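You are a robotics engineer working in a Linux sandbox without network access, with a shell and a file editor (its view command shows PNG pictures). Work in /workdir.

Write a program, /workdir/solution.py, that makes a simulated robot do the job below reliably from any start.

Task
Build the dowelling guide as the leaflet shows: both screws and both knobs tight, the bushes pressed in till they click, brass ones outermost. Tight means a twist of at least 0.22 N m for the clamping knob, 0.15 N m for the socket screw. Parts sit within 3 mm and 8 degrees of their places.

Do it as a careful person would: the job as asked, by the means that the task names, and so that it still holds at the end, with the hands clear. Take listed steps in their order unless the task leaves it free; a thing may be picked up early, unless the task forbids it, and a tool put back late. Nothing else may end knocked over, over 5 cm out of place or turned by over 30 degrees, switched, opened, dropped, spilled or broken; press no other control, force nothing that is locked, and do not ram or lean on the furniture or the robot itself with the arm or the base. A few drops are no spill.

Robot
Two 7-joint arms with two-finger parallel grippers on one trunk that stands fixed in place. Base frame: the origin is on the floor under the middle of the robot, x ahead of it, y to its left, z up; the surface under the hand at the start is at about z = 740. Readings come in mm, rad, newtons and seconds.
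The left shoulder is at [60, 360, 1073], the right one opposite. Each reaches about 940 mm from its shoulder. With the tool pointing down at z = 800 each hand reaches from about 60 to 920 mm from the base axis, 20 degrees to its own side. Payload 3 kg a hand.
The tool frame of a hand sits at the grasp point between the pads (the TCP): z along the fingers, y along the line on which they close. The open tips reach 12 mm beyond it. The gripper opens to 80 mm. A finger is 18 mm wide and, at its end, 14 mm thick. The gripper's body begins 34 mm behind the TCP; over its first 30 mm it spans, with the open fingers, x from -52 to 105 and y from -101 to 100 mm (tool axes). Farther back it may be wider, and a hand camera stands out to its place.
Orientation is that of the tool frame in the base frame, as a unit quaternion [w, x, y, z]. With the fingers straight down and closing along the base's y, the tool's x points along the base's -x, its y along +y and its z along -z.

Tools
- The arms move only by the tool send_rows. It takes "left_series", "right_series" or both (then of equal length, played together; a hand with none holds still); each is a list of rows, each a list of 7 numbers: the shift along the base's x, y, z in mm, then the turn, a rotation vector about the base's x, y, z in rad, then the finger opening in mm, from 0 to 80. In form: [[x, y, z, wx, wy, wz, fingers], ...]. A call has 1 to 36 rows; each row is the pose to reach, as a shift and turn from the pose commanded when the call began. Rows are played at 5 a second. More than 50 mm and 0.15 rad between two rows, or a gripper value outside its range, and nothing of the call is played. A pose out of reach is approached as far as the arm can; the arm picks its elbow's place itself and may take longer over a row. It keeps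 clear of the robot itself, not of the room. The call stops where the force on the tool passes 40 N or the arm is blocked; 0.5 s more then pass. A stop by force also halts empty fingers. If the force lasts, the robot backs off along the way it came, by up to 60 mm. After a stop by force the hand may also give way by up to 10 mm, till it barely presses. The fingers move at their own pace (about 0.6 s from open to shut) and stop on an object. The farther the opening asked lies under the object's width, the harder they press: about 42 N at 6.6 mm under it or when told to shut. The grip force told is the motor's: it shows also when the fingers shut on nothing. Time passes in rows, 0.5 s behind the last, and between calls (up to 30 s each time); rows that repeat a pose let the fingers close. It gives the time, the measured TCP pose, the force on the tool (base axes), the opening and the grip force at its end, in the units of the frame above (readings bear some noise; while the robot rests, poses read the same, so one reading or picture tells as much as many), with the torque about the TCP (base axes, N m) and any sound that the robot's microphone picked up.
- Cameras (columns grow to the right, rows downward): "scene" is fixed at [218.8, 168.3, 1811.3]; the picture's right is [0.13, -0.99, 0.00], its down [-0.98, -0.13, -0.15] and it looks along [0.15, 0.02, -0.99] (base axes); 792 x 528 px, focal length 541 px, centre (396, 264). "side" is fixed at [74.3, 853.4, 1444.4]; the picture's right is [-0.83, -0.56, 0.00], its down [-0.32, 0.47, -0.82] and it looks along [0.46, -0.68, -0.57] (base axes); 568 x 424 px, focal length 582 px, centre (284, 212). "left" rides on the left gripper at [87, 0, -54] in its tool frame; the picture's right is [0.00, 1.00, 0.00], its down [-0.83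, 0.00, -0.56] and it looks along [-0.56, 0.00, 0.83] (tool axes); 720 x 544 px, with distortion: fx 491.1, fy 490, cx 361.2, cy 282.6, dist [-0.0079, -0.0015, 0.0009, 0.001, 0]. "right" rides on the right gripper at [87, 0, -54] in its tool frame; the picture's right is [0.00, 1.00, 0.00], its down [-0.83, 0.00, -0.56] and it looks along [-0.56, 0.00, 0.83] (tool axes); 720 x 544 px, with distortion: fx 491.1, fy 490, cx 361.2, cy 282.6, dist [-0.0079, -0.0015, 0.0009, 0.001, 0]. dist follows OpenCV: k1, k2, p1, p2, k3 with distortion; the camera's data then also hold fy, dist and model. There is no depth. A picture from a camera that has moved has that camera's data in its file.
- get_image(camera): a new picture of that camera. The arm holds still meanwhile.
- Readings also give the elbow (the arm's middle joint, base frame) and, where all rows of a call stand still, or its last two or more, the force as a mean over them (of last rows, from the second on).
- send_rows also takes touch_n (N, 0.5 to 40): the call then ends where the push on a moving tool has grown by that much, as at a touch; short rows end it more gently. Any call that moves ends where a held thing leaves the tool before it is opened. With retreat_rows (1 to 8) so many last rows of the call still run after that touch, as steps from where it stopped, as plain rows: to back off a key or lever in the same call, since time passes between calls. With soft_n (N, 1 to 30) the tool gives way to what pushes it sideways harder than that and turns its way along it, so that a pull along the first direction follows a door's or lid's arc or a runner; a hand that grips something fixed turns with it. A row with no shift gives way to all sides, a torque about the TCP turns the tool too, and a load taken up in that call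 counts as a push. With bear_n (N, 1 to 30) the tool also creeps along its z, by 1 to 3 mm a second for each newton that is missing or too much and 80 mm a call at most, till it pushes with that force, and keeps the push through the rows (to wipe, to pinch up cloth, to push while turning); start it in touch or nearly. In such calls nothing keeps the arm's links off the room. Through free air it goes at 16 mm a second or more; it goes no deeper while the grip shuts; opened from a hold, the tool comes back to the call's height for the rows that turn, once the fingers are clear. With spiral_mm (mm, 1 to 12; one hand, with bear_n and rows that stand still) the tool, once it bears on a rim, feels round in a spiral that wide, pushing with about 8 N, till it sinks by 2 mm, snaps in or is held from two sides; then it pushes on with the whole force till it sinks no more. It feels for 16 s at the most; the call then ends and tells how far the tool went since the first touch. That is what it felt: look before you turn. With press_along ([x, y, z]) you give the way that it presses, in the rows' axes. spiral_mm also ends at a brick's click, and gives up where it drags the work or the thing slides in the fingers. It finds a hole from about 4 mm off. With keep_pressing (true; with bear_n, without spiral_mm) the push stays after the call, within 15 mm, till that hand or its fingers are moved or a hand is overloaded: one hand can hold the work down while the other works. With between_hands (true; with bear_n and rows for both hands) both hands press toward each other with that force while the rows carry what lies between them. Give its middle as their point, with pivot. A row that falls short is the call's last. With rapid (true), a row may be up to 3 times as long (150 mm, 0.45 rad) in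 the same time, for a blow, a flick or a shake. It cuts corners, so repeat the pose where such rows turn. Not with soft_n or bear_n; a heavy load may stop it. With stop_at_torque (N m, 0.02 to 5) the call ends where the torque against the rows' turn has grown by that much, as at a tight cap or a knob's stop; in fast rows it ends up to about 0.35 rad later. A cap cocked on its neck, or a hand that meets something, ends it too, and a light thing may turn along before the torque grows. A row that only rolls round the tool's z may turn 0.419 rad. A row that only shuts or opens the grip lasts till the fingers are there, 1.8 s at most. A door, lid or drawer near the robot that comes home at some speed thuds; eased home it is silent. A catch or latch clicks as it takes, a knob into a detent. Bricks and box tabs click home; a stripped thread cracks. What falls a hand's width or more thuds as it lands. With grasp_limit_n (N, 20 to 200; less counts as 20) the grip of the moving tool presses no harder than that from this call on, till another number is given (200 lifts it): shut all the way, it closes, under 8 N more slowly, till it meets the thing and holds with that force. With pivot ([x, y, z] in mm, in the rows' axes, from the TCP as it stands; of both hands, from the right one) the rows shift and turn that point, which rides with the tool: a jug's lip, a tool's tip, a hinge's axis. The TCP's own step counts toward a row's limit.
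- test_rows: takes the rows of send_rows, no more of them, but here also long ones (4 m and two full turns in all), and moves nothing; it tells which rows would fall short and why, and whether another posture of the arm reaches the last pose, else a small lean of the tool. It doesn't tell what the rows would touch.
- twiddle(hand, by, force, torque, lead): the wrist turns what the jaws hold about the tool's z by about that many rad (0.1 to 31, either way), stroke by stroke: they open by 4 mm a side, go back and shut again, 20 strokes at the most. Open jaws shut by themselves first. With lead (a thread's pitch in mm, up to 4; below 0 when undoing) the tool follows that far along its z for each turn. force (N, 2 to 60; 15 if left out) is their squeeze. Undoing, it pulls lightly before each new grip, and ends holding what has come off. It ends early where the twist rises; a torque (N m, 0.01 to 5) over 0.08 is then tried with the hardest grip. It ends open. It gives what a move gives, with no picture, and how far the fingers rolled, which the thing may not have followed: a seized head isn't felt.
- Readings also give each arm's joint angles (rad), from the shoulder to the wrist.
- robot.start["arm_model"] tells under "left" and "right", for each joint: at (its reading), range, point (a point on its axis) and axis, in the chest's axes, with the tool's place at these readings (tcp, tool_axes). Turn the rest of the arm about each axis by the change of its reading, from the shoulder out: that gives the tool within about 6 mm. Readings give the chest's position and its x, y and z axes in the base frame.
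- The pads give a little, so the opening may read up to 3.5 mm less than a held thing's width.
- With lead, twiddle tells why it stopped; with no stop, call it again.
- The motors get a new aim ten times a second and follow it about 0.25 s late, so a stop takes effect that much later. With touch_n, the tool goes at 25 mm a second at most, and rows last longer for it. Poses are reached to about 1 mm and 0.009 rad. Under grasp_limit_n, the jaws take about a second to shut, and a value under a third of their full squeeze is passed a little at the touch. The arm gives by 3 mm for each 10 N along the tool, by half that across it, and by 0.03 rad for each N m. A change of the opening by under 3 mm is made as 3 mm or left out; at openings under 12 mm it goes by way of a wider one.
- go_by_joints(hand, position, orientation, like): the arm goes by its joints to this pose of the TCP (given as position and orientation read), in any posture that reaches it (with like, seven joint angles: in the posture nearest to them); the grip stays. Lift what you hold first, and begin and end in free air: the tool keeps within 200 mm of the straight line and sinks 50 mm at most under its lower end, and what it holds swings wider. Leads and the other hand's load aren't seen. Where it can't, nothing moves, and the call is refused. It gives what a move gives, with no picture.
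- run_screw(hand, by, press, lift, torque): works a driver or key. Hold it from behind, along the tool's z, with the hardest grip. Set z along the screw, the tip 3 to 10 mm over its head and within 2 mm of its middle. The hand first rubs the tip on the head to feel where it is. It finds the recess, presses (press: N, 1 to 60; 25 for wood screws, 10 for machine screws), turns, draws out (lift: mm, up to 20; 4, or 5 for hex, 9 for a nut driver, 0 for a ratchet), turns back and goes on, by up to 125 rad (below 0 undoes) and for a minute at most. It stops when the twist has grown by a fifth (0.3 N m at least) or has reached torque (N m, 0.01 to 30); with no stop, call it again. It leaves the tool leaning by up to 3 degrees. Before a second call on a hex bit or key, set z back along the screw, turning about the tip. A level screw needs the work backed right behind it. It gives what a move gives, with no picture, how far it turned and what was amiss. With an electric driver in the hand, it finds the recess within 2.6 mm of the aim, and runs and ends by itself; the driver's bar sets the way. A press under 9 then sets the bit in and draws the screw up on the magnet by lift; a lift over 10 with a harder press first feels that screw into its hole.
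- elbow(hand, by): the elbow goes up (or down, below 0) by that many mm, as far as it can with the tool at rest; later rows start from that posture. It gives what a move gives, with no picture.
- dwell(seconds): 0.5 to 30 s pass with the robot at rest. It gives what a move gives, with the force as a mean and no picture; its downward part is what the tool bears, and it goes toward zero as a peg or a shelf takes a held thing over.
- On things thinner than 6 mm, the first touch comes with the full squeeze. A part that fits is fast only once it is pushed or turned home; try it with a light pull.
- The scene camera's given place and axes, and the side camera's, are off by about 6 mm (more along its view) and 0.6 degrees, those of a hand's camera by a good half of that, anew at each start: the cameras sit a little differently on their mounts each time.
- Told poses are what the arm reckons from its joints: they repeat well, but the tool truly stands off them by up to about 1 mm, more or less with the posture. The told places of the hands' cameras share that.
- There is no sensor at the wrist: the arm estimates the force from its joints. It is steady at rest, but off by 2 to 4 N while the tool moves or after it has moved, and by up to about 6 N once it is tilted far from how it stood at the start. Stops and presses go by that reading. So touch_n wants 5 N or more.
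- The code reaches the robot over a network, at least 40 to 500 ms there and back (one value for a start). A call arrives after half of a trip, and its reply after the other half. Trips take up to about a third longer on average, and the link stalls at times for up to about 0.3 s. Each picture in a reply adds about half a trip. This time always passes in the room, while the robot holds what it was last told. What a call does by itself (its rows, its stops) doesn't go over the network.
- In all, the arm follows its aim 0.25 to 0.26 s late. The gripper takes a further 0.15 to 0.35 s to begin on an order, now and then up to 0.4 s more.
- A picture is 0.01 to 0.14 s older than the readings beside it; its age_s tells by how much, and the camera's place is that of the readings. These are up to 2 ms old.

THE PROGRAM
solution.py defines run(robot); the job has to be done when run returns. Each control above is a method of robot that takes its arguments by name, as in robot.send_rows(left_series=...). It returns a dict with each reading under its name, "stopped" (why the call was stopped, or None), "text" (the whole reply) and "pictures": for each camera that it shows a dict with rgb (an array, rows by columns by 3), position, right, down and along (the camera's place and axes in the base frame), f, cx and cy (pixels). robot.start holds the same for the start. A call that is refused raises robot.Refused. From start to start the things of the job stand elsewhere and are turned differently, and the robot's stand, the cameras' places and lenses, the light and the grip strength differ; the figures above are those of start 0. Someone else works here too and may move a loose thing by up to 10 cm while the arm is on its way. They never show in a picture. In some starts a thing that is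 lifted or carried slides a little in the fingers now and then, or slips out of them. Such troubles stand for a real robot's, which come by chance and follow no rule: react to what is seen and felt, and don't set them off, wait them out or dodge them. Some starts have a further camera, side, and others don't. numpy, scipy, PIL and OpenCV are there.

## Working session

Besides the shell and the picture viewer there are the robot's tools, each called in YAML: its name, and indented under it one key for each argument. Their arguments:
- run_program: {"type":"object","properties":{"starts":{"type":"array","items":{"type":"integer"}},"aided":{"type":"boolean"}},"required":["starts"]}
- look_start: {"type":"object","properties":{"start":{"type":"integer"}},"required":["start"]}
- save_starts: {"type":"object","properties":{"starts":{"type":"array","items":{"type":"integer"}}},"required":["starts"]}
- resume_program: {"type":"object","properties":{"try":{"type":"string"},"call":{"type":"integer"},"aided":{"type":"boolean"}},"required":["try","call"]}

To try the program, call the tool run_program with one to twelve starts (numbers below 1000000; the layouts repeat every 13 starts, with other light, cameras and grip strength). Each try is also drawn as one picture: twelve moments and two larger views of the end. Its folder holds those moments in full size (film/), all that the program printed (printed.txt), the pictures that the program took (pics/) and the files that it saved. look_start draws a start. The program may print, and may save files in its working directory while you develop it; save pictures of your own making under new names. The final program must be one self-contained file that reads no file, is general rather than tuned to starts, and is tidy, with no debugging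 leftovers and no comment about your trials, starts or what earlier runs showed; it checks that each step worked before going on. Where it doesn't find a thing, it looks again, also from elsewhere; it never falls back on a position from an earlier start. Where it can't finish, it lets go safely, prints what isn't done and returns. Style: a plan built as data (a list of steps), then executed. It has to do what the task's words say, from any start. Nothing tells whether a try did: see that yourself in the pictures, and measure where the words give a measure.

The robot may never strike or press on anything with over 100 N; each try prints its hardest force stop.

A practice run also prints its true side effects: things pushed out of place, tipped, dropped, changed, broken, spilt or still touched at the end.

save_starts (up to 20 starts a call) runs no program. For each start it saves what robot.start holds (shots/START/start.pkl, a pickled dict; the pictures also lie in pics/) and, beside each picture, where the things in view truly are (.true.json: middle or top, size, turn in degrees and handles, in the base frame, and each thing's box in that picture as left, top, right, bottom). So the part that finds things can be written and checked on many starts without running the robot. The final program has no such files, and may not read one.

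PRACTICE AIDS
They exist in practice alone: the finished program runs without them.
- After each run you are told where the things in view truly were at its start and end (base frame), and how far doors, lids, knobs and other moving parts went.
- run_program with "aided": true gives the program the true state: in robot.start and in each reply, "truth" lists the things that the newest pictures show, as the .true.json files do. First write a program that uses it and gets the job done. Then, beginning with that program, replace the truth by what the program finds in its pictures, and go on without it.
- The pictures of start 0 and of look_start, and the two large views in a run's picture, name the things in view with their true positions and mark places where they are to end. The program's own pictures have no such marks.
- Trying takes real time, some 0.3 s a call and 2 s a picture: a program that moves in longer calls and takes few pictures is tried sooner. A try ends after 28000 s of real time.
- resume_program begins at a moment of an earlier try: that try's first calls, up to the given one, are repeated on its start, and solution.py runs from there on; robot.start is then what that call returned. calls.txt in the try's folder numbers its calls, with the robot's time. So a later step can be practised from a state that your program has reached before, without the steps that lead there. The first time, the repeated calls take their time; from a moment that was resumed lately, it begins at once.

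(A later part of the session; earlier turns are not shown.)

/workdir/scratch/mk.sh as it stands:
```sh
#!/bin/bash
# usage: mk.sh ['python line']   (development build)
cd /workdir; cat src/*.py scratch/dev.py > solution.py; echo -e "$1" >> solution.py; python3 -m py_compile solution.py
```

```bash
cd /workdir && sed -n 281,540p src/j_cell.py
```

```text
        def off_axis(R):
            return min(angle(R[:, 2], -Z), angle(R[:, 2], Z) if kind.flips else 180)

        routes = ((0, lambda R: off_axis(R) <= seat.lean,
                   lambda hand, held, width: putting(relief, hand, goals, held, width, seat.lean).cost),
                  (30, lambda R: angle(R[:, 2], -Z) > 72 or kind.flips,
                   lambda hand, held, width: passing(hand, held, width, takes(hand)).cost),
                  (70, lambda R: True,
                   lambda hand, held, width: 0.1 * off_axis(held.R)))
        best = Move(2 * AWKWARD)
        for toll, wanted, onward in routes if seat else routes[-1:]:
            if toll < best.cost:
                move = picking(relief, self.hands, thing, wanted, onward, self.shunned, best.cost - toll)
                best = replace(move, cost=move.cost + toll) if move.tool else best
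        return best

    def plan_drag(self, thing):
        """The best way to slide a thing to where it can be taken, near the board. Small parts in the way go along,
        which is worse on the board, since they may drop off its edge."""
        small = [other for other in self.world.beside(thing) if other.kind.small and not other.seated]
        fixed, relief, best = self.relief(thing, *small), self.relief(thing), (np.inf,)
        off, on_board = thing.middle - self.centre, thing.pose(thing.shape.sample)[:, 2].min() > TABLE + 8
        ways = [way for way in drags(fixed, relief, self.hands, thing)
                if (np.abs(off + way[3]) < np.maximum(np.abs(off) + 20, (180, 250, 99))).all()]
        ways.sort(key=lambda way: way[0] - 0.3 * np.linalg.norm(way[3]))
        for cost, hand, tool, shift in ways[:24]:
            moved = Thing(thing.kind, thing.pose.shifted(shift))
            bumps = relief.gap(moved.pose(moved.shape.sample), 1) < fixed.gap(moved.pose(moved.shape.sample), 1) - 2
            cost, bound = cost + (40 if on_board else 15) * bumps, 60 - 0.3 * np.linalg.norm(shift)
            cost += picking(fixed if bumps else relief, self.hands, moved, lambda R: True, lambda *_: 0, (),
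                            min(bound, best[0] - cost)).cost
            if cost < best[0] - 0.01:
                best = cost, hand, tool, shift
        return best[1:]

    def make_room(self, thing):
        """Take away a small part that lies beside a thing."""
        gaps = {other: np.linalg.norm(other.middle - thing.middle) - thing.shape.radius
                for other in self.world.beside(thing) if other.kind.small and not other.seated}
        for other in sorted(gaps, key=gaps.get):
            if gaps[other] < 70 and self.plan_pick(other).tool:
                return self.set_aside(self.pick(lambda: [other]))
        raise Trouble(f"the {thing.kind.name} lies where the fingers cannot get at it")

    def drag(self, hand, tool, shift):
        self.travel(hand, tool.shifted(60 * Z), 0, [tool, tool.shifted(shift)])
        hand.go((tool.shifted(40 * Z), 8))
        hand.feel(tool.shifted(-4 * Z), 6, 4)
        hand.play([hand.pose.shifted(-2.5 * Z)] * 2)
        end = hand.pose.shifted(shift)
        hand.play([*hand.between(hand.pose, end, 4), end], touch_n=11)
        hand.go((hand.pose.shifted(8 * Z), 4), (hand.pose.shifted(40 * Z), 10))

    def close_on(self, hand, thing, move):
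        """Shut the fingers, which stand about at the move's pose, and check what they find."""
        hand.fingers(0)
        if not move.width - 4.5 < hand.width < move.width + 1.5:
            found = hand.width
            hand.fingers(move.opening)
            raise Trouble(f"the fingers shut to {found:.1f} mm on the {thing.kind.name}")
        off = hand.pose.inv()(move.tool.p) * (1, 0, 1)
        hand.load, hand.grasp, hand.load_width = thing, Pose(off) @ move.held.inv(), hand.width

    def first_choice(self, things, seat):
        """The first of the things that can be taken well, or else the one that can be taken best, and the move."""
        plans = []
        for thing in things:
            if all(move.cost > AWKWARD / 2 for _, move in plans):
                plans.append((thing, self.plan_pick(thing, seat)))
        return min(plans, key=lambda plan: plan[1].cost)

    def approach(self, choice, seat):
        """Bring a hand over a thing of the choice, which is freed first if it is hemmed in, and see that it still lies
        there. Tells the thing and the move that takes it."""
        inspected, doubted = [], []
        for count in range(12):
            thing, move = self.first_choice(choice(), seat)
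            tricky = thing in doubted or thing.pose.tilt > 0.5 or move.cost > AWKWARD or self.shunned
            if tricky and thing not in inspected:
                inspected.append(thing)
                if not self.inspect(thing):
                    raise Trouble(f"the {thing.kind.name} is no longer where it was")
            elif move.cost > AWKWARD and (count < 5 or not move.tool) and (plan := self.plan_drag(thing)):
                self.drag(*plan)
                self.survey(thing.kind)
                inspected.clear()
            elif not move.tool:
                self.make_room(thing)
                inspected.clear()
            else:
                was = thing.pose
                self.travel(move.hand, backed(move.tool, 42), move.opening, [move.tool, move.tool.shifted(60 * Z)])
                if not self.refit(thing, move.hand.look()) and thing not in doubted:
                    doubted.append(thing)
                    inspected.clear()
                elif np.linalg.norm(thing.middle - was(thing.shape.middle)) < 3:
                    return thing, replace(move, tool=thing.pose @ was.inv() @ move.tool)
        raise Trouble(f"the {thing.kind.name} does not keep still")

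    def pick(self, choice, seat=None):
        """Take one of the things that choice() lists. Tells the hand that holds it."""
        thing, move = self.approach(choice, seat)
        hand = move.hand
        self.shunned.append(move.tool.R[:, 1])
        hand.go((backed(move.tool, 30), 8))
        if hand.feel(backed(move.tool, -move.sink)):
            if not near(hand.pose, backed(move.tool, -move.sink / 2), 3 + move.sink / 2):
                raise Trouble(f"the fingers met something on their way to the {thing.kind.name}")
            hand.play([hand.pose.shifted(0.4 * Z)])
        self.close_on(hand, thing, move)
        self.lift(hand)
        self.refit_load(hand, hand.look())
        self.shunned.pop()
        return hand

    def lift(self, hand):
        """Raise the load and, where there is room, bring it in from the table's edge, over which it could be lost."""
        if hand.load.kind is KEY and 1 < hand.load.pose.tilt < 12:  # askew in its hole, it would lift the stand
            hand.go((hand.pose.turned(swing(hand.load.pose.axis, Z), hand.load.pose(10 * Z)), 2))
        relief, clear = self.relief(), hand.pose.shifted(24 * Z)
        inward = np.clip(self.centre[0] - 90 - clear.p[0], 0, 70)
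        *goals, straight = (clear.shifted(26 * Z + share * inward * X) for share in (1, 0.5, 0))
        goal = next((goal for goal in goals if relief.gap(swept(hand, clear, goal), 8).min() > 4), straight)
        hand.go((clear, 6), (goal, 13))

    def hand_over(self, giver, take):
        """Pass the giver's load to the other hand."""
        thing, taker = giver.load, take.hand
        given = take.tool @ take.held.inv() @ giver.grasp.inv()
        self.travel(giver, given, then=[backed(given, 150)])
        view = giver.look()
        self.travel(taker, backed(take.tool, 150), take.opening, [take.tool], alone=False)
        try:
            taker.go((backed(take.tool, 70), 25), (backed(take.tool, 50), 10))
            self.refit_load(giver, view, taker.look())
            take.tool = thing.pose @ take.held
            taker.go((backed(take.tool, 28), 8))
            if taker.feel(take.tool) and not near(taker.pose, take.tool, 2.5):
                raise Trouble(f"the hands met in passing the {thing.kind.name}")
            self.close_on(taker, thing, take)
        except Trouble:
            taker.go((backed(taker.pose, 150), 15))
            raise
        giver.load = None
        giver.fingers(giver.width + 13)
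        giver.go((backed(giver.pose, 30), 10), (backed(giver.pose, 150), 30))
        self.rest(giver)
        self.refit_load(taker, taker.look())

    def plan_put(self, hand, seat):
        return putting(self.relief(), hand, seat.goals(self.world, 1), *hand.hold, seat.lean + 7)

    def spares(self, seat):
        """The loose things that go to the seat, the nearest first."""
        if not self.world.loose(seat.kind):
            self.survey(seat.kind)
        place = seat.pose(self.world).p
        return sorted(self.world.loose(seat.kind), key=lambda thing: np.linalg.norm(thing.middle - place))

    def fetch(self, seat):
        """Get a part into a hand such that it can be put at the seat. Tells that hand."""
        for _ in range(6):
            hand = next((hand for hand in self.hands if hand.load), None) or self.pick(lambda: self.spares(seat), seat)
            if self.plan_put(hand, seat).tool:
                return hand
            takes = straight_takes(self.relief(), self.other(hand), seat.kind, seat.goals(self.world, -1.2))
            take = passing(hand, *hand.hold, takes)
            if take.tool:
                self.hand_over(hand, take)
            else:
                self.set_aside(hand, seat)
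        raise Trouble(f"no grip on the {seat.kind.name} will put it in place")

    # ------------------------------------------------------------ putting

    def let_go(self, hand, opening):
        hand.load = None
        hand.fingers(opening)
        hand.go((hand.pose.shifted(15 * Z), 8), (hand.pose.shifted(45 * Z), 15))

    def lay_downs(self, hand):
        """Moves that lay the load down, first in a way that it will stay and where the board has the most room."""
        kind, relief, board = hand.load.kind, self.relief(), self.world.the(BOARD).pose
        level = board.p[2] + 12
        bare = np.abs(relief.at(Relief.ground_plan()) - level) < 1
        room = np.minimum(cv2.distanceTransform(bare.astype(np.uint8), cv2.DIST_L2, 3), 55)
        places = board(lattice(np.arange(-140, 101, 20), np.arange(-210, 211, 20), [12]).reshape(-1, 3))
        places = sorted(places, key=lambda p: 0.03 * np.linalg.norm(p - hand.load.middle) - room[Relief.cells(p)])
        hanging = Pose(R=DOWN @ hand.grasp.R)
        tilts = [tilt for tilt in (*kind.tilts, *[180] * kind.flips, hanging.tilt) if abs(tilt - hanging.tilt) < 48]
        rests = [swing(hanging.axis, turn(Z, heading(hanging.axis)) @ turn(Y, tilt) @ Z) @ hanging.R for tilt in tilts]
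        fingers = finger_skin(round(hand.width), round(hand.width) + 12)
        lowest = np.vstack([kind.shape.sample, hand.grasp.inv()(fingers)])
        for rest, (margin, step), (k, place) in product(rests, ((10, 90), (3, 15)), enumerate(places[:150])):
            turns = [turn(Z, yaw) @ rest for yaw in range(k * 15 % step, 360, step)]
            poses = [Pose(place - R @ kind.shape.middle, R) for R in turns]
            poses = [pose.shifted((level + 3 - pose(lowest)[:, 2].min()) * Z) for pose in poses]
            poses = [pose for pose in poses if relief.gap(pose(kind.shape.sample), margin) > 2]
            if (move := putting(relief, hand, poses, *hand.hold, 48)).tool:
                yield move

    def set_aside(self, hand, seat=None):
        """Lay the load down, if possible where it can be taken again in a way that gets it to the seat."""
        if hand.load.kind is KEY and angle(hand.grasp.axis, -Z) < 40 and self.world.all(STAND):
            return self.let_go(hand, self.lower(hand, self.key_seat))
        moves = list(islice(self.lay_downs(hand), 12 if seat else 1))
        if not moves:
            raise Trouble(f"there is no room to lay the {hand.load.kind.name} down")
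        laid = (Thing(hand.load.kind, move.tool.shifted(-3 * Z) @ hand.grasp) for move in moves)
        handy = (move for move, thing in zip(moves, laid) if seat and self.plan_pick(thing, seat).cost < 70)
        move = next(handy, moves[0])
        self.travel(hand, move.tool.shifted(20 * Z), then=[move.tool])
        hand.feel(move.tool.shifted(-8 * Z))
        self.let_go(hand, move.opening)

    def aim_at(self, hand, seat, clearance, aside=0.0):
        """Bring the load over the seat, by sight, to that height above its entry and that far aside along the
        tool's x. Tells the move that seats it."""
        world, move = self.world, self.plan_put(hand, seat)
        if not move.tool:
            raise Trouble(f"the {seat.kind.name} has shifted in the fingers")
        self.travel(hand, move.tool.shifted(max(CRUISE - seat.pose(world).p[2], seat.entry + 25) * Z), then=[move.tool])
        for look in range(4):
            view, before = hand.look(), move.tool
            self.refit_load(hand, view)
            hidden = look and seat.kind is BAR
            if not hidden and not self.refit_seat(seat, view) and look == 0:
                raise Trouble(f"the {seat.anchor.name} is no longer where it was")
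            move.tool = nearest_turn(seat.goals(world), hand.load.pose) @ hand.grasp.inv()
            over = move.tool.shifted((seat.entry + clearance) * Z + aside * move.tool.R[:, 0])
            hand.go(*[(Pose((*over.p[:2], hand.pose.p[2]), over.R), 10)] * (look == 0), (over, 10))
            if look and near(move.tool, before, 1.5):
                break
        return move

    def lower(self, hand, seat):
        """Let the load down into the seat, feeling round where it catches. Tells the opening that frees it."""
        for _ in range(3):
            move = self.aim_at(hand, seat, 5)
            level, caught = move.tool.p[2], np.inf
            hand.feel(move.tool.shifted(-(0 if seat.drop else 2) * Z))
            for spiral in (False, True, False, True, False):
                if hand.pose.p[2] <= level + seat.play or spiral and hand.pose.p[2] > caught - 1:
                    break
                if spiral:
                    caught = hand.pose.p[2]
                    hand.play([hand.pose] * 3, bear_n=10, spiral_mm=3, press_along=[0, 0, -1])
                else:
                    hand.feel(Pose((*hand.pose.p[:2], level - 1), hand.pose.R), force=10)
            if hand.pose.p[2] <= level + seat.play:
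                return move.opening
            hand.go((Pose((*hand.pose.p[:2], level + seat.entry + 12), hand.pose.R), 5))
        raise Trouble(f"the {seat.kind.name} does not go in")
```

```bash
cd /workdir && cat src/k_steps.py; cat scratch/dev.py
```

```text
# ---------------------------------------------------------------- the steps of the job

PITCH, STROKE = 1.25, 240   # mm a turn of the threads; degrees a stroke of the wrist
SCREW_TORQUE = 0.45         # N m, with a margin over the 0.15 asked
KNOB_TORQUES = ((2, 0.5), (3, 0.36), (5, 0.3))  # the mean of so many noisy readings (N m) proves the 0.22 asked


def misfit(thing, seat, world):
    """How far a thing is from sitting in the seat, as a share of what is allowed. The key has a loose fit."""
    goal = nearest_turn([pose.shifted(-seat.drop * Z) for pose in seat.goals(world)], thing.pose)
    off = thing.middle - goal(thing.shape.middle)
    turned = abs(wrap(thing.pose.yaw - goal.yaw)) if seat.kind in (BAR, PLATE, SPACER) else 0
    tipped = np.radians(angle(thing.pose.axis, goal.axis)) * thing.shape.radius
    aside = max(np.hypot(*off[:2]), tipped)
    return max(aside / (10 if seat.kind is KEY else 1.8), off[2] / seat.play, -off[2] / 3, turned / 5)


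def occupant(cell, seat):
    """The thing that is nearest to the seat."""
    place = seat.pose(cell.world)(seat.kind.shape.middle)
    return min(cell.world.all(seat.kind), key=lambda thing: np.linalg.norm(thing.middle - place), default=None)


def filled(cell, seat):
    """Whether a part sits in the seat already. If one of its kind has been lost sight of, look there."""
    world = cell.world
    if seat.kind in world.missing():
        guess = Thing(seat.kind, seat.pose(world))
        if cell.inspect(guess) and misfit(guess, seat, world) < 1:
            world.add(seat.kind, guess.pose)
    thing = occupant(cell, seat)
    return thing is not None and misfit(thing, seat, world) < 1


def confirm(cell, hand, thing, seat):
    """See that a thing just let go sits in the seat, unless it was heard to click in."""
    world, view = cell.world, hand.look()
    cell.refit_seat(seat, view)
    thing.pose = nearest_turn([pose.shifted(-seat.drop * Z) for pose in seat.goals(world)], thing.pose)
    if not (cell.clicked or cell.refit(thing, view, LIKELY) and misfit(thing, seat, world) < 0.75):
        if not (cell.inspect(thing) and misfit(thing, seat, world) < 1):
            raise Trouble(f"the {seat.kind.name} does not sit in its place")


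def count_as_seated(cell, seat):
    """From now on the part is taken to be just at its place."""
    thing, place = occupant(cell, seat), seat.pose(cell.world)
    thing.pose, thing.seated = Pose(place.p, turn(Z, thing.pose.yaw)) if seat.thread else place, True


def put(cell, seat):
    """Fetch a part and set it in its seat."""
    if not filled(cell, seat):
        hand = cell.fetch(seat)
        thing = hand.load
        cell.forget_clicks()
        cell.let_go(hand, cell.lower(hand, seat))
        confirm(cell, hand, thing, seat)


def mount(cell, seat):
    put(cell, seat)
    count_as_seated(cell, seat)


def put_key_back(cell):
    put(cell, cell.key_seat)


def follow_swing(cell, seat, view):
    """Correct the pose of the base, which may have swung round the seat. Tells whether the view shows it."""
    base, pivot = cell.world.the(BASE), seat.pose(cell.world).p
    was = base.pose
    for swung in (-10, -20, 0):
        if cell.refit_seat(seat, view):
            return True
        cell.world.update(base, was.turned(turn(Z, swung), pivot))
    return False


def thread_left(cell, hand, seat):
    """See how far a screw or knob still has to go down its thread."""
    thing, view, finds = occupant(cell, seat), hand.look(), []
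    if follow_swing(cell, seat, view):
        bottom, others = seat.pose(cell.world).p - seat.thread * Z, cell.world.beside(thing)
        for rise, spun in product(np.linspace(0, seat.thread, 4), {0, seat.kind.period / 3, -seat.kind.period / 3}):
            pose = fit(thing.shape, Pose(bottom + rise * Z, turn(Z, spun) @ thing.pose.R), [view],
                       (0.3, 0.3, 3, 0.01, 0.01, 10), (8, 5, 3, 2), others)
            finds.append((merit(thing.kind, pose, [view], others), pose))
    worth, pose = likeliest(finds)
    if worth < 0.8 * LIKELY:
        raise Trouble(f"the {seat.kind.name} is not to be seen in its place")
    thing.pose = pose
    return pose.p[2] - bottom[2]


def roll(hand, place, end, sink=0.0):
    """Roll the upright hand about a place to the yaw `end`, sinking by so many mm."""
    start = hand.yaw(hand.pose)
    shares = [*np.linspace(0, 1, 2 + int(abs(end - start) / 22)), 1]
    hand.play([Pose(place - sink * t * Z, upright(start + t * (end - start))) for t in shares])


def screw_down(cell, seat, level, squeeze, stroke):
    """Work a screw or knob down its thread, the TCP `level` mm above its foot: grip it, have stroke(hand, thread left)
    turn it, let go and wind the wrist back, till a stroke tells that it was the last. Tells the thread then left."""
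    thing, width = occupant(cell, seat), seat.kind.grips[0].width
    start = thing.pose.p + level * Z
    sweeps = {hand: [Pose(start, upright(hand.mid_yaw(start) + off)) for off in (118, 0, 118 - STROKE)]
              for hand in cell.hands}
    hand = min(sweeps, key=lambda hand: sum(map(hand.effort, sweeps[hand])))
    wound, period = hand.mid_yaw(start) + 118, seat.kind.period or 1
    cell.travel(hand, Pose(start + 40 * Z, upright(wound)), width + 12, sweeps[hand])
    left = thread_left(cell, hand, seat)
    first = wound + wrap(thing.pose.yaw - wound, period)
    lowest = seat.pose(cell.world).p + (level - seat.thread) * Z
    hand.go((Pose(lowest + (left + 28) * Z, upright(first)), 8))
    if hand.feel(Pose(lowest + left * Z, upright(first))):
        raise Trouble(f"the fingers met something on their way to the {seat.kind.name}")
    for _ in range(20):
        hand.fingers(0, squeeze)
        if abs(hand.width - width) > 4:
            raise Trouble(f"the fingers missed the {seat.kind.name}")
        done, last = stroke(hand, left), hand.yaw(hand.pose)
        left -= PITCH * (first - last) / 360
        thing.pose = Pose(lowest + (max(left, 0) - level) * Z, turn(Z, last))
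        if done:
            cell.let_go(hand, width + 12)
            return thread_left(cell, hand, seat)
        if left < -3:
            break
        hand.fingers(width + 12)
        first = wound + wrap(last - wound, period)
        roll(hand, np.array([*hand.pose.p[:2], lowest[2] + max(left, 0)]), first)
    raise Trouble(f"the {seat.kind.name} does not go down its thread")


def spin(hand, way):
    """Spin what the hand holds `way` mm down its thread, or as far as one stroke goes."""
    degrees = min(STROKE, 360 * way / PITCH)
    roll(hand, hand.pose.p, hand.yaw(hand.pose) - degrees, PITCH * degrees / 360)


def screw_stroke(hand, left):
    spin(hand, left + 0.5)
    return left + 0.4 < PITCH * STROKE / 360


def run_screw_in(cell, seat):
    """Run a screw in with a light grip, which slips once the head is down."""
    if not any(screw_down(cell, seat, 37.5, 20, screw_stroke) < 0.7 for _ in range(3)):
        raise Trouble("the screw does not go in")


def tighten_screw(cell, seat):
    """Turn a screw with the hex key till it resists, and see that its head is down. The hand camera tells the
    key's tip poorly along its line of sight, so each try aims a little otherwise in that direction."""
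    socket = Seat(KEY, BAR, (*seat.place[:2], 32 - seat.thread), 0, lean=3)
    for aside in (-0.8, -2, 0.4, -1.4):
        hand = cell.fetch(socket)
        cell.aim_at(hand, socket, 6, aside)
        reply = hand.call("run_screw", hand=hand.name, by=12, press=10, lift=5, torque=SCREW_TORQUE)
        hand.go((hand.pose.shifted(25 * Z), 6))
        if thread_left(cell, hand, seat) < 1.8 and "twist has grown" in reply["text"]:
            return
    raise Trouble("the screw does not go tight")


def tighten_knob(cell, seat):
    """Spin a knob down its stud. The loose base would swing round with it as it goes tight, so take the last of the
    thread in small steps, pressing the base to the board and feeling the twist after each."""
    idle, twists = [], []

    def stroke(hand, left):
        idle.append(hand.twist)
        if left > 1:
            spin(hand, left - 0.7)
            return False
        end, tight = hand.yaw(hand.pose) - STROKE + 12, False
        hand.play([hand.pose.shifted(-7 * Z)] * 3)
        while not tight and hand.yaw(hand.pose) > end and hand.push > 8:
            hand.play([hand.pose.turned(turn(Z, -10))] * 3)
            twists.append(hand.twist)
            felt = np.subtract(twists, np.median(idle + twists[:-5]))
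            tight = any(len(felt) >= count and felt[-count:].mean() > least for count, least in KNOB_TORQUES)
        hand.play([hand.pose.turned(turn(Z, 1)).shifted(6.5 * Z)] * 3)
        return tight

    if screw_down(cell, seat, 25.5, 200, stroke) > 1.5:
        raise Trouble("the knob is stuck above the washer")


def press_in(cell, seat):
    """Set a bush in its hole and, unless it has clicked by then, press it with the finger tips, ever harder."""
    put(cell, seat)
    if not cell.clicked:
        top = seat.pose(cell.world)((0, -3 * np.sign(seat.place[1]), 20 + TIP))
        bush, spots = occupant(cell, seat), [Pose(top, upright(yaw)) for yaw in range(0, 360, 15)]
        move = cheapest(putting(cell.relief(bush), hand, spots, Pose(), 0, 1) for hand in cell.hands)
        if not (hand := move.hand):
            raise Trouble(f"there is no room to press the {seat.kind.name} in")
        cell.travel(hand, move.tool.shifted(12 * Z), 0, [move.tool])
        for step in (2, 4, 6):
            hand.feel(move.tool.shifted(-3 * Z))
            if not cell.clicked:
                hand.play(hand.between(hand.pose, hand.pose.shifted(-24 * Z), step))
            hand.go((move.tool.shifted(8 * Z), 5))
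            if cell.clicked:
                break
        cell.let_go(hand, 40)
        confirm(cell, hand, bush, replace(seat, play=1.2))
    count_as_seated(cell, seat)
    if not cell.clicked:
        print(f"The {seat.kind.name} sits flush, but no click was heard.")


def look_round(cell):
    """Find the things, and note how the key stands."""
    cell.survey(STAND, KEY)
    key = cell.world.the(STAND).pose.inv() @ cell.world.the(KEY).pose
    cell.key_seat = Seat(KEY, STAND, (0, 65 * np.sign(key.p[1]), 2), 20, lean=3, yaw=key.yaw)


def free_hands(cell):
    for hand in cell.hands:
        if not hand.load and hand.width > hand.opening + 2:
            cell.let_go(hand, hand.width + 12)
    for hand in cell.hands:
        if hand.load:
            cell.set_aside(hand)


# ---------------------------------------------------------------- the plan

SCREW_SEATS = [Seat(SCREW, BAR, (0, y, 0), 18, thread=6) for y in (46, -46)]
KNOB_SEATS = [Seat(KNOB, BASE, (-20, y, 67.5), 4.5, play=2.5, thread=7.5) for y in (86, -86)]

PLAN = [
    ("find the base and the parts", look_round),
    ("lay the stop bar in the recess", mount, Seat(BAR, BASE, (28, 0, 23), 3, play=1.6)),
    *[step for seat in SCREW_SEATS
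      for step in (("set a socket screw in the bar", mount, seat), ("run a socket screw in", run_screw_in, seat))],
    *[("tighten a socket screw", tighten_screw, seat) for seat in SCREW_SEATS],
    ("put the hex key back in its stand", put_key_back),
    *[("put a spacer on its stud", mount, Seat(SPACER, BASE, (-20, y, 26), 46)) for y in (86, -86)],
    ("put the guide plate on the studs", mount, Seat(PLATE, BASE, (-20, 0, 48), 14)),
    *[("put a washer on its stud", mount, Seat(WASHER, BASE, (-20, y, 58), 8, drop=6)) for y in (86, -86)],
    *[step for seat in KNOB_SEATS
      for step in (("set a knob on its stud", mount, seat), ("tighten a knob", tighten_knob, seat))],
    *[(f"press a {kind.name} in", press_in, Seat(kind, PLATE, (0, y, 0), 10, play=4))
      for kind, y in ((BRASS, 54), (STEEL, 18), (STEEL, -18), (BRASS, -54))],
    ("take the hands away", Cell.park),
]


def attempt(cell, title, action, *arguments):
    """Carry out one step; after a trouble, with free hands and a fresh look again. Tells whether it is done."""
    cell.shunned, troubles, upset = [], 0, False
    cell.forget_clicks()
    for hand in cell.hands:
        hand.barred = []
    for _ in range(25):
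        try:
            if upset:
                free_hands(cell)
                cell.survey()
                upset = False
            action(cell, *arguments)
            return True
        except OutOfReach:
            continue
        except Exception as trouble:
            print(f"{title}: {trouble}")
            troubles, upset = troubles + 1, True
            if troubles == 8:
                break
    return False


def run(robot):
    cell = Cell(robot)
    for done, step in enumerate(PLAN):
        if not attempt(cell, *step):
            attempt(cell, "put down what the hands hold", free_hands)
            attempt(cell, *PLAN[-1])
            print("Not done: " + "; ".join(title for title, *_ in PLAN[done:]))
            return
    print("The dowelling guide is built.")


# ---- development helpers
import pickle, time, traceback, builtins
np.set_printoptions(suppress=True, linewidth=200, precision=1)
cv2.setNumThreads(1)
_F=open('trace.txt','w')
def note(*a):
    builtins.print(*a,file=_F); _F.flush()
class Enough(BaseException): pass
TROUBLES=5; LIMIT=2400; _NT=[0]
def print(*a):
    builtins.print(*a); note('PRINT',*a)
    import sys
    if sys.exc_info()[0] not in (None,Trouble): builtins.print(traceback.format_exc()[-1200:]); note(traceback.format_exc())
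    _NT[0]+=1
    if _NT[0]>=TROUBLES: raise Enough()
NAMES={'work board':'board','base':'guide base','stand':'stand','washer rest':'rest','guide plate':'blue','stop bar':'stop bar','hex key':'hex key','knob':'knob','socket screw':'socket screw','washer':'wide washer','brass bush':'brass','steel bush':'steel','spacer':'spacer'}
class Spy:
    def __init__(s, robot):
        s.t0=time.time(); s.r=robot; s.start=robot.start; s.Refused=robot.Refused; s.st=dict(robot.start); s.truth=robot.start.get('truth'); s.n=0; s.cell=None; s.tag=''; s.pics=open('log.pkl','wb'); s.np=0
    def __getattr__(s,name):
        f=getattr(s.r,name)
        def g(**kw):
            if time.time()-s.t0>LIMIT: raise Enough()
            r=f(**kw); s.n+=1
            if r.get('truth') is not None: s.truth=r['truth']
            if name=='get_image':
                pic=dict(r['pictures'][kw['camera']]); pic['png']=cv2.imencode('.jpg',pic.pop('rgb'),[1,97,cv2.IMWRITE_JPEG_SAMPLING_FACTOR,cv2.IMWRITE_JPEG_SAMPLING_FACTOR_444])[1]
                h=s.cell.hands[kw['camera']=='right']
                fr=[x.name for x in traceback.extract_stack()[-4:-3]]
                pickle.dump(dict(n=s.n,tag=fr[0],cam=kw['camera'],pic=pic,truth=r.get('truth'),cal=(h.mount,h.bias,h.white),world=dump(s.cell),st={k:v for k,v in s.st.items() if k not in('pictures','text','truth','arm_model')}),s.pics); s.pics.flush()
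                note(f'   #{s.n} pic {s.np} {kw["camera"]} {fr[0]}'); s.np+=1
                return r
            if name=='test_rows':
                if 'fall short' in r['text']: note(f"   #{s.n} test",r['text'][:200])
                return r
            extra=[l[:260] for l in r['text'].split('\n') if not l.startswith(('t:','left_','right_','chest','stops so far','left joints','right joints'))]
            s.st.update(r)
            hs=[kw['hand']] if 'hand' in kw else [h for h in('left','right') if h+'_series' in kw] or ['left','right']
            o={k:(round(v,2) if isinstance(v,float) else v) for k,v in kw.items() if not k.endswith('_series') and k not in('hand','position','orientation','like') and v!=200}
            for h in hs[:1]:
                note(f"   #{s.n} {r['t']} {name[:4]} {h[0]} {len(kw.get(h+'_series',[]))} {o or ''} p{r[h+'_position']} F{r[h+'_force']} T{r[h+'_torque'][2]} w{r[h+'_grip_width']}",extra or '')
            return r
        return g
    def err(s,th):
        c=[t for t in s.truth or [] if NAMES[th.kind.name] in t['name']]
        if not c: return ''
        t=min(c,key=lambda t:np.linalg.norm(t['centre']-th.middle)); return f"err{th.middle-t['centre']} yaw {t['yaw']} tilt {t['tilt']}"
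def dump(cell):
    return [(t.kind.name,t.pose.p,t.pose.R,t.seated,[h.name for h in cell.hands if h.load is t]) for t in cell.world.things]
def say(th): return f"{th.kind.name} {th.middle} yaw {th.pose.yaw:.1f} tilt {th.pose.tilt:.1f} {SPY.err(th)}"
_merit=merit; MERITS=[]
def merit(*a):
    m=_merit(*a); MERITS.append(round(float(m),2)); return m
def _wrap(name,tell):
    f=getattr(Cell,name)
    def g(self,*a,**k):
        t=time.process_time(); n=len(MERITS); pre=a[0].middle if a and isinstance(a[0],Thing) else None
        try: r=f(self,*a,**k)
        except Trouble: note(name,'RAISED',MERITS[n:][-6:]); raise
        note(name,tell(self,r,*a),'' if pre is None else f'moved {a[0].middle-pre}',MERITS[n:][-6:] or '',f'cpu {time.process_time()-t:.1f}'); return r
    setattr(Cell,name,g)
def _mv(m): return f"cost {m.cost:.1f} {m.hand.name} p{m.tool.p} lean {180-m.tool.tilt:.0f} yaw {m.hand.yaw(m.tool):.0f} held{m.held.p} psi {180-m.held.tilt:.0f} w {m.width} o {m.opening}" if m.tool else 'NONE'
_wrap('refit',lambda c,r,th,*a:f'{r} {say(th)}')
_wrap('inspect',lambda c,r,th,*a:f'{r} {say(th)}')
_wrap('refit_load',lambda c,r,h,*v:f'{say(h.load)} grasp {h.grasp(h.load.shape.middle)} rot {angle(h.grasp.axis,-Z):.1f}')
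_wrap('plan_pick',lambda c,r,*a:_mv(r))
_wrap('plan_put',lambda c,r,*a:_mv(r))
_wrap('hand_over',lambda c,r,g,t:_mv(t))
_wrap('set_aside',lambda c,r,*a:'')
_wrap('plan_drag',lambda c,r,*a:r and f'{r[0].name} {r[1].p} lean {180-r[1].tilt:.0f} shift {r[2]}')
_wrap('calibrate',lambda c,r:[(h.mount[:3],np.degrees(h.mount[3:]),h.bias,h.white.round(2).tolist()) for h in c.hands])
_wrap('survey',lambda c,r,*a:'\n      '.join(['']+[say(t) for t in c.world.things]))
_tl=thread_left
def thread_left(cell,hand,seat):
    n=len(MERITS)
    try: r=_tl(cell,hand,seat)
    except Trouble: note('thread_left RAISED',MERITS[n:][-6:]); raise
    note(f'thread_left {r:.2f}',say(occupant(cell,seat)),MERITS[n:][-4:]); return r
def save_state(cell,done):
    pickle.dump(dict(done=done,n=SPY.n,world=dump(cell),clutter=cell.world.clutter[::1].astype(np.float16),centre=cell.centre,surveys=cell.surveys,key=getattr(cell,'key_seat',None) and cell.key_seat.yaw,
        hands=[(h.mount,h.bias,h.white,h.opening,h.load_width,None if h.load is None else (h.grasp.p,h.grasp.R)) for h in cell.hands]),open(f'state{done}.pkl','wb'))
def load_state(cell,path):
    S=pickle.load(open(path,'rb')); KN={k.name:k for k in KINDS}
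    cell.world.clutter=S['clutter'].astype(np.float32); cell.centre=S['centre']; cell.surveys=S['surveys']; cell.key_seat=Seat(KEY,STAND,(0,65,2),20,lean=3,yaw=S['key'])
    for h,(h.mount,h.bias,h.white,h.opening,h.load_width,g) in zip(cell.hands,S['hands']): h.grasp=g and Pose(*g)
    for n,p,R,seated,held in S['world']:
        cell.world.things.append(Thing(KN[n],Pose(p,R),seated))
        for h in cell.hands:
            if h.name in held: h.load=cell.world.things[-1]
    SPY.n=S['n']; return S['done']
RESUME=None; UNTIL=99; SKIP=()
_attempt=attempt; _run=run
def run(robot):
    global SPY,attempt
    T0=time.time(); SPY=Spy(robot); first=0
    if RESUME:
        SPY.start=dict(robot.start); SPY.start.update(robot.dwell(seconds=0.5)); SPY.start.setdefault('arm_model',{'left':{'point':[[60,360,0]]},'right':{'point':[[60,-360,0]]}}); SPY.st.update(SPY.start)
    init=Cell.__init__
    def init2(self,r):
        nonlocal first
        init(self,r); SPY.cell=self
        if RESUME: first=load_state(self,RESUME); SPY.n+=1
    Cell.__init__=init2; count=[0]
    def attempt(cell,title,*a):
        k=count[0]; count[0]+=1
        if k<first or k>=UNTIL or k in SKIP: return True
        note(f'STEP {k} {title} call {SPY.n} t {SPY.st["t"]} real {time.time()-T0:.0f}')
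        if k: save_state(cell,k)
        r=_attempt(cell,title,*a)
        if k+1==UNTIL: save_state(cell,k+1)
        return r
    try: _run(SPY)
    except Enough: note('ENOUGH')
    except Exception: builtins.print(traceback.format_exc()[-1500:]); note(traceback.format_exc())
    builtins.print(f'last step {count[0]-1 if count[0]<len(PLAN) else min(UNTIL,len(PLAN))} calls {SPY.n} sim {SPY.st["t"]} real {time.time()-T0:.0f} cpu {time.process_time():.0f}')
def drops(*kinds):
    """development: replace the plan by drop tests"""
    def test(kind,n):
        state={}
        def action(cell):
            seat=cell.key_seat if kind is KEY else Seat(BAR,BASE,(28,0,23),3) if kind is BAR else Seat(PLATE,BASE,(-20,0,48),14) if kind is PLATE else Seat(kind,BASE,(-20,86,60),8)
            if kind is KEY and 'd' in state and filled(cell,seat): return note('FILLED')
            hand=cell.fetch(seat)
            if 'd' not in state:
                state['d']=1; rng=np.random.default_rng(int(abs(cell.centre[1])*100)+n)
                if kind is not KEY:
                    p=cell.world.the(BASE).pose((rng.uniform(-80,80),rng.uniform(-140,140),0))
                    hand.go(*cell.route(hand,Pose((*p[:2],800),turn(Z,rng.uniform(-30,30))@hand.pose.R))[:2])
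                note('DROP',say(hand.load)); hand.load=None; hand.fingers(hand.width+10); raise Trouble('test drop')
            if kind is KEY: put(cell,seat)
            else: cell.set_aside(hand)
            note('RECOVERED')
        return (f'drop {kind.name}',action)
    PLAN[1:-1]=[test(k,n) for n,k in enumerate(kinds)]
```

```bash
cd /workdir && rm -rf scratch/src_043 && cp -r src scratch/src_043 && scratch/mk.sh 'LIMIT=7000; TROUBLES=12'
```

```text
(no output)
```

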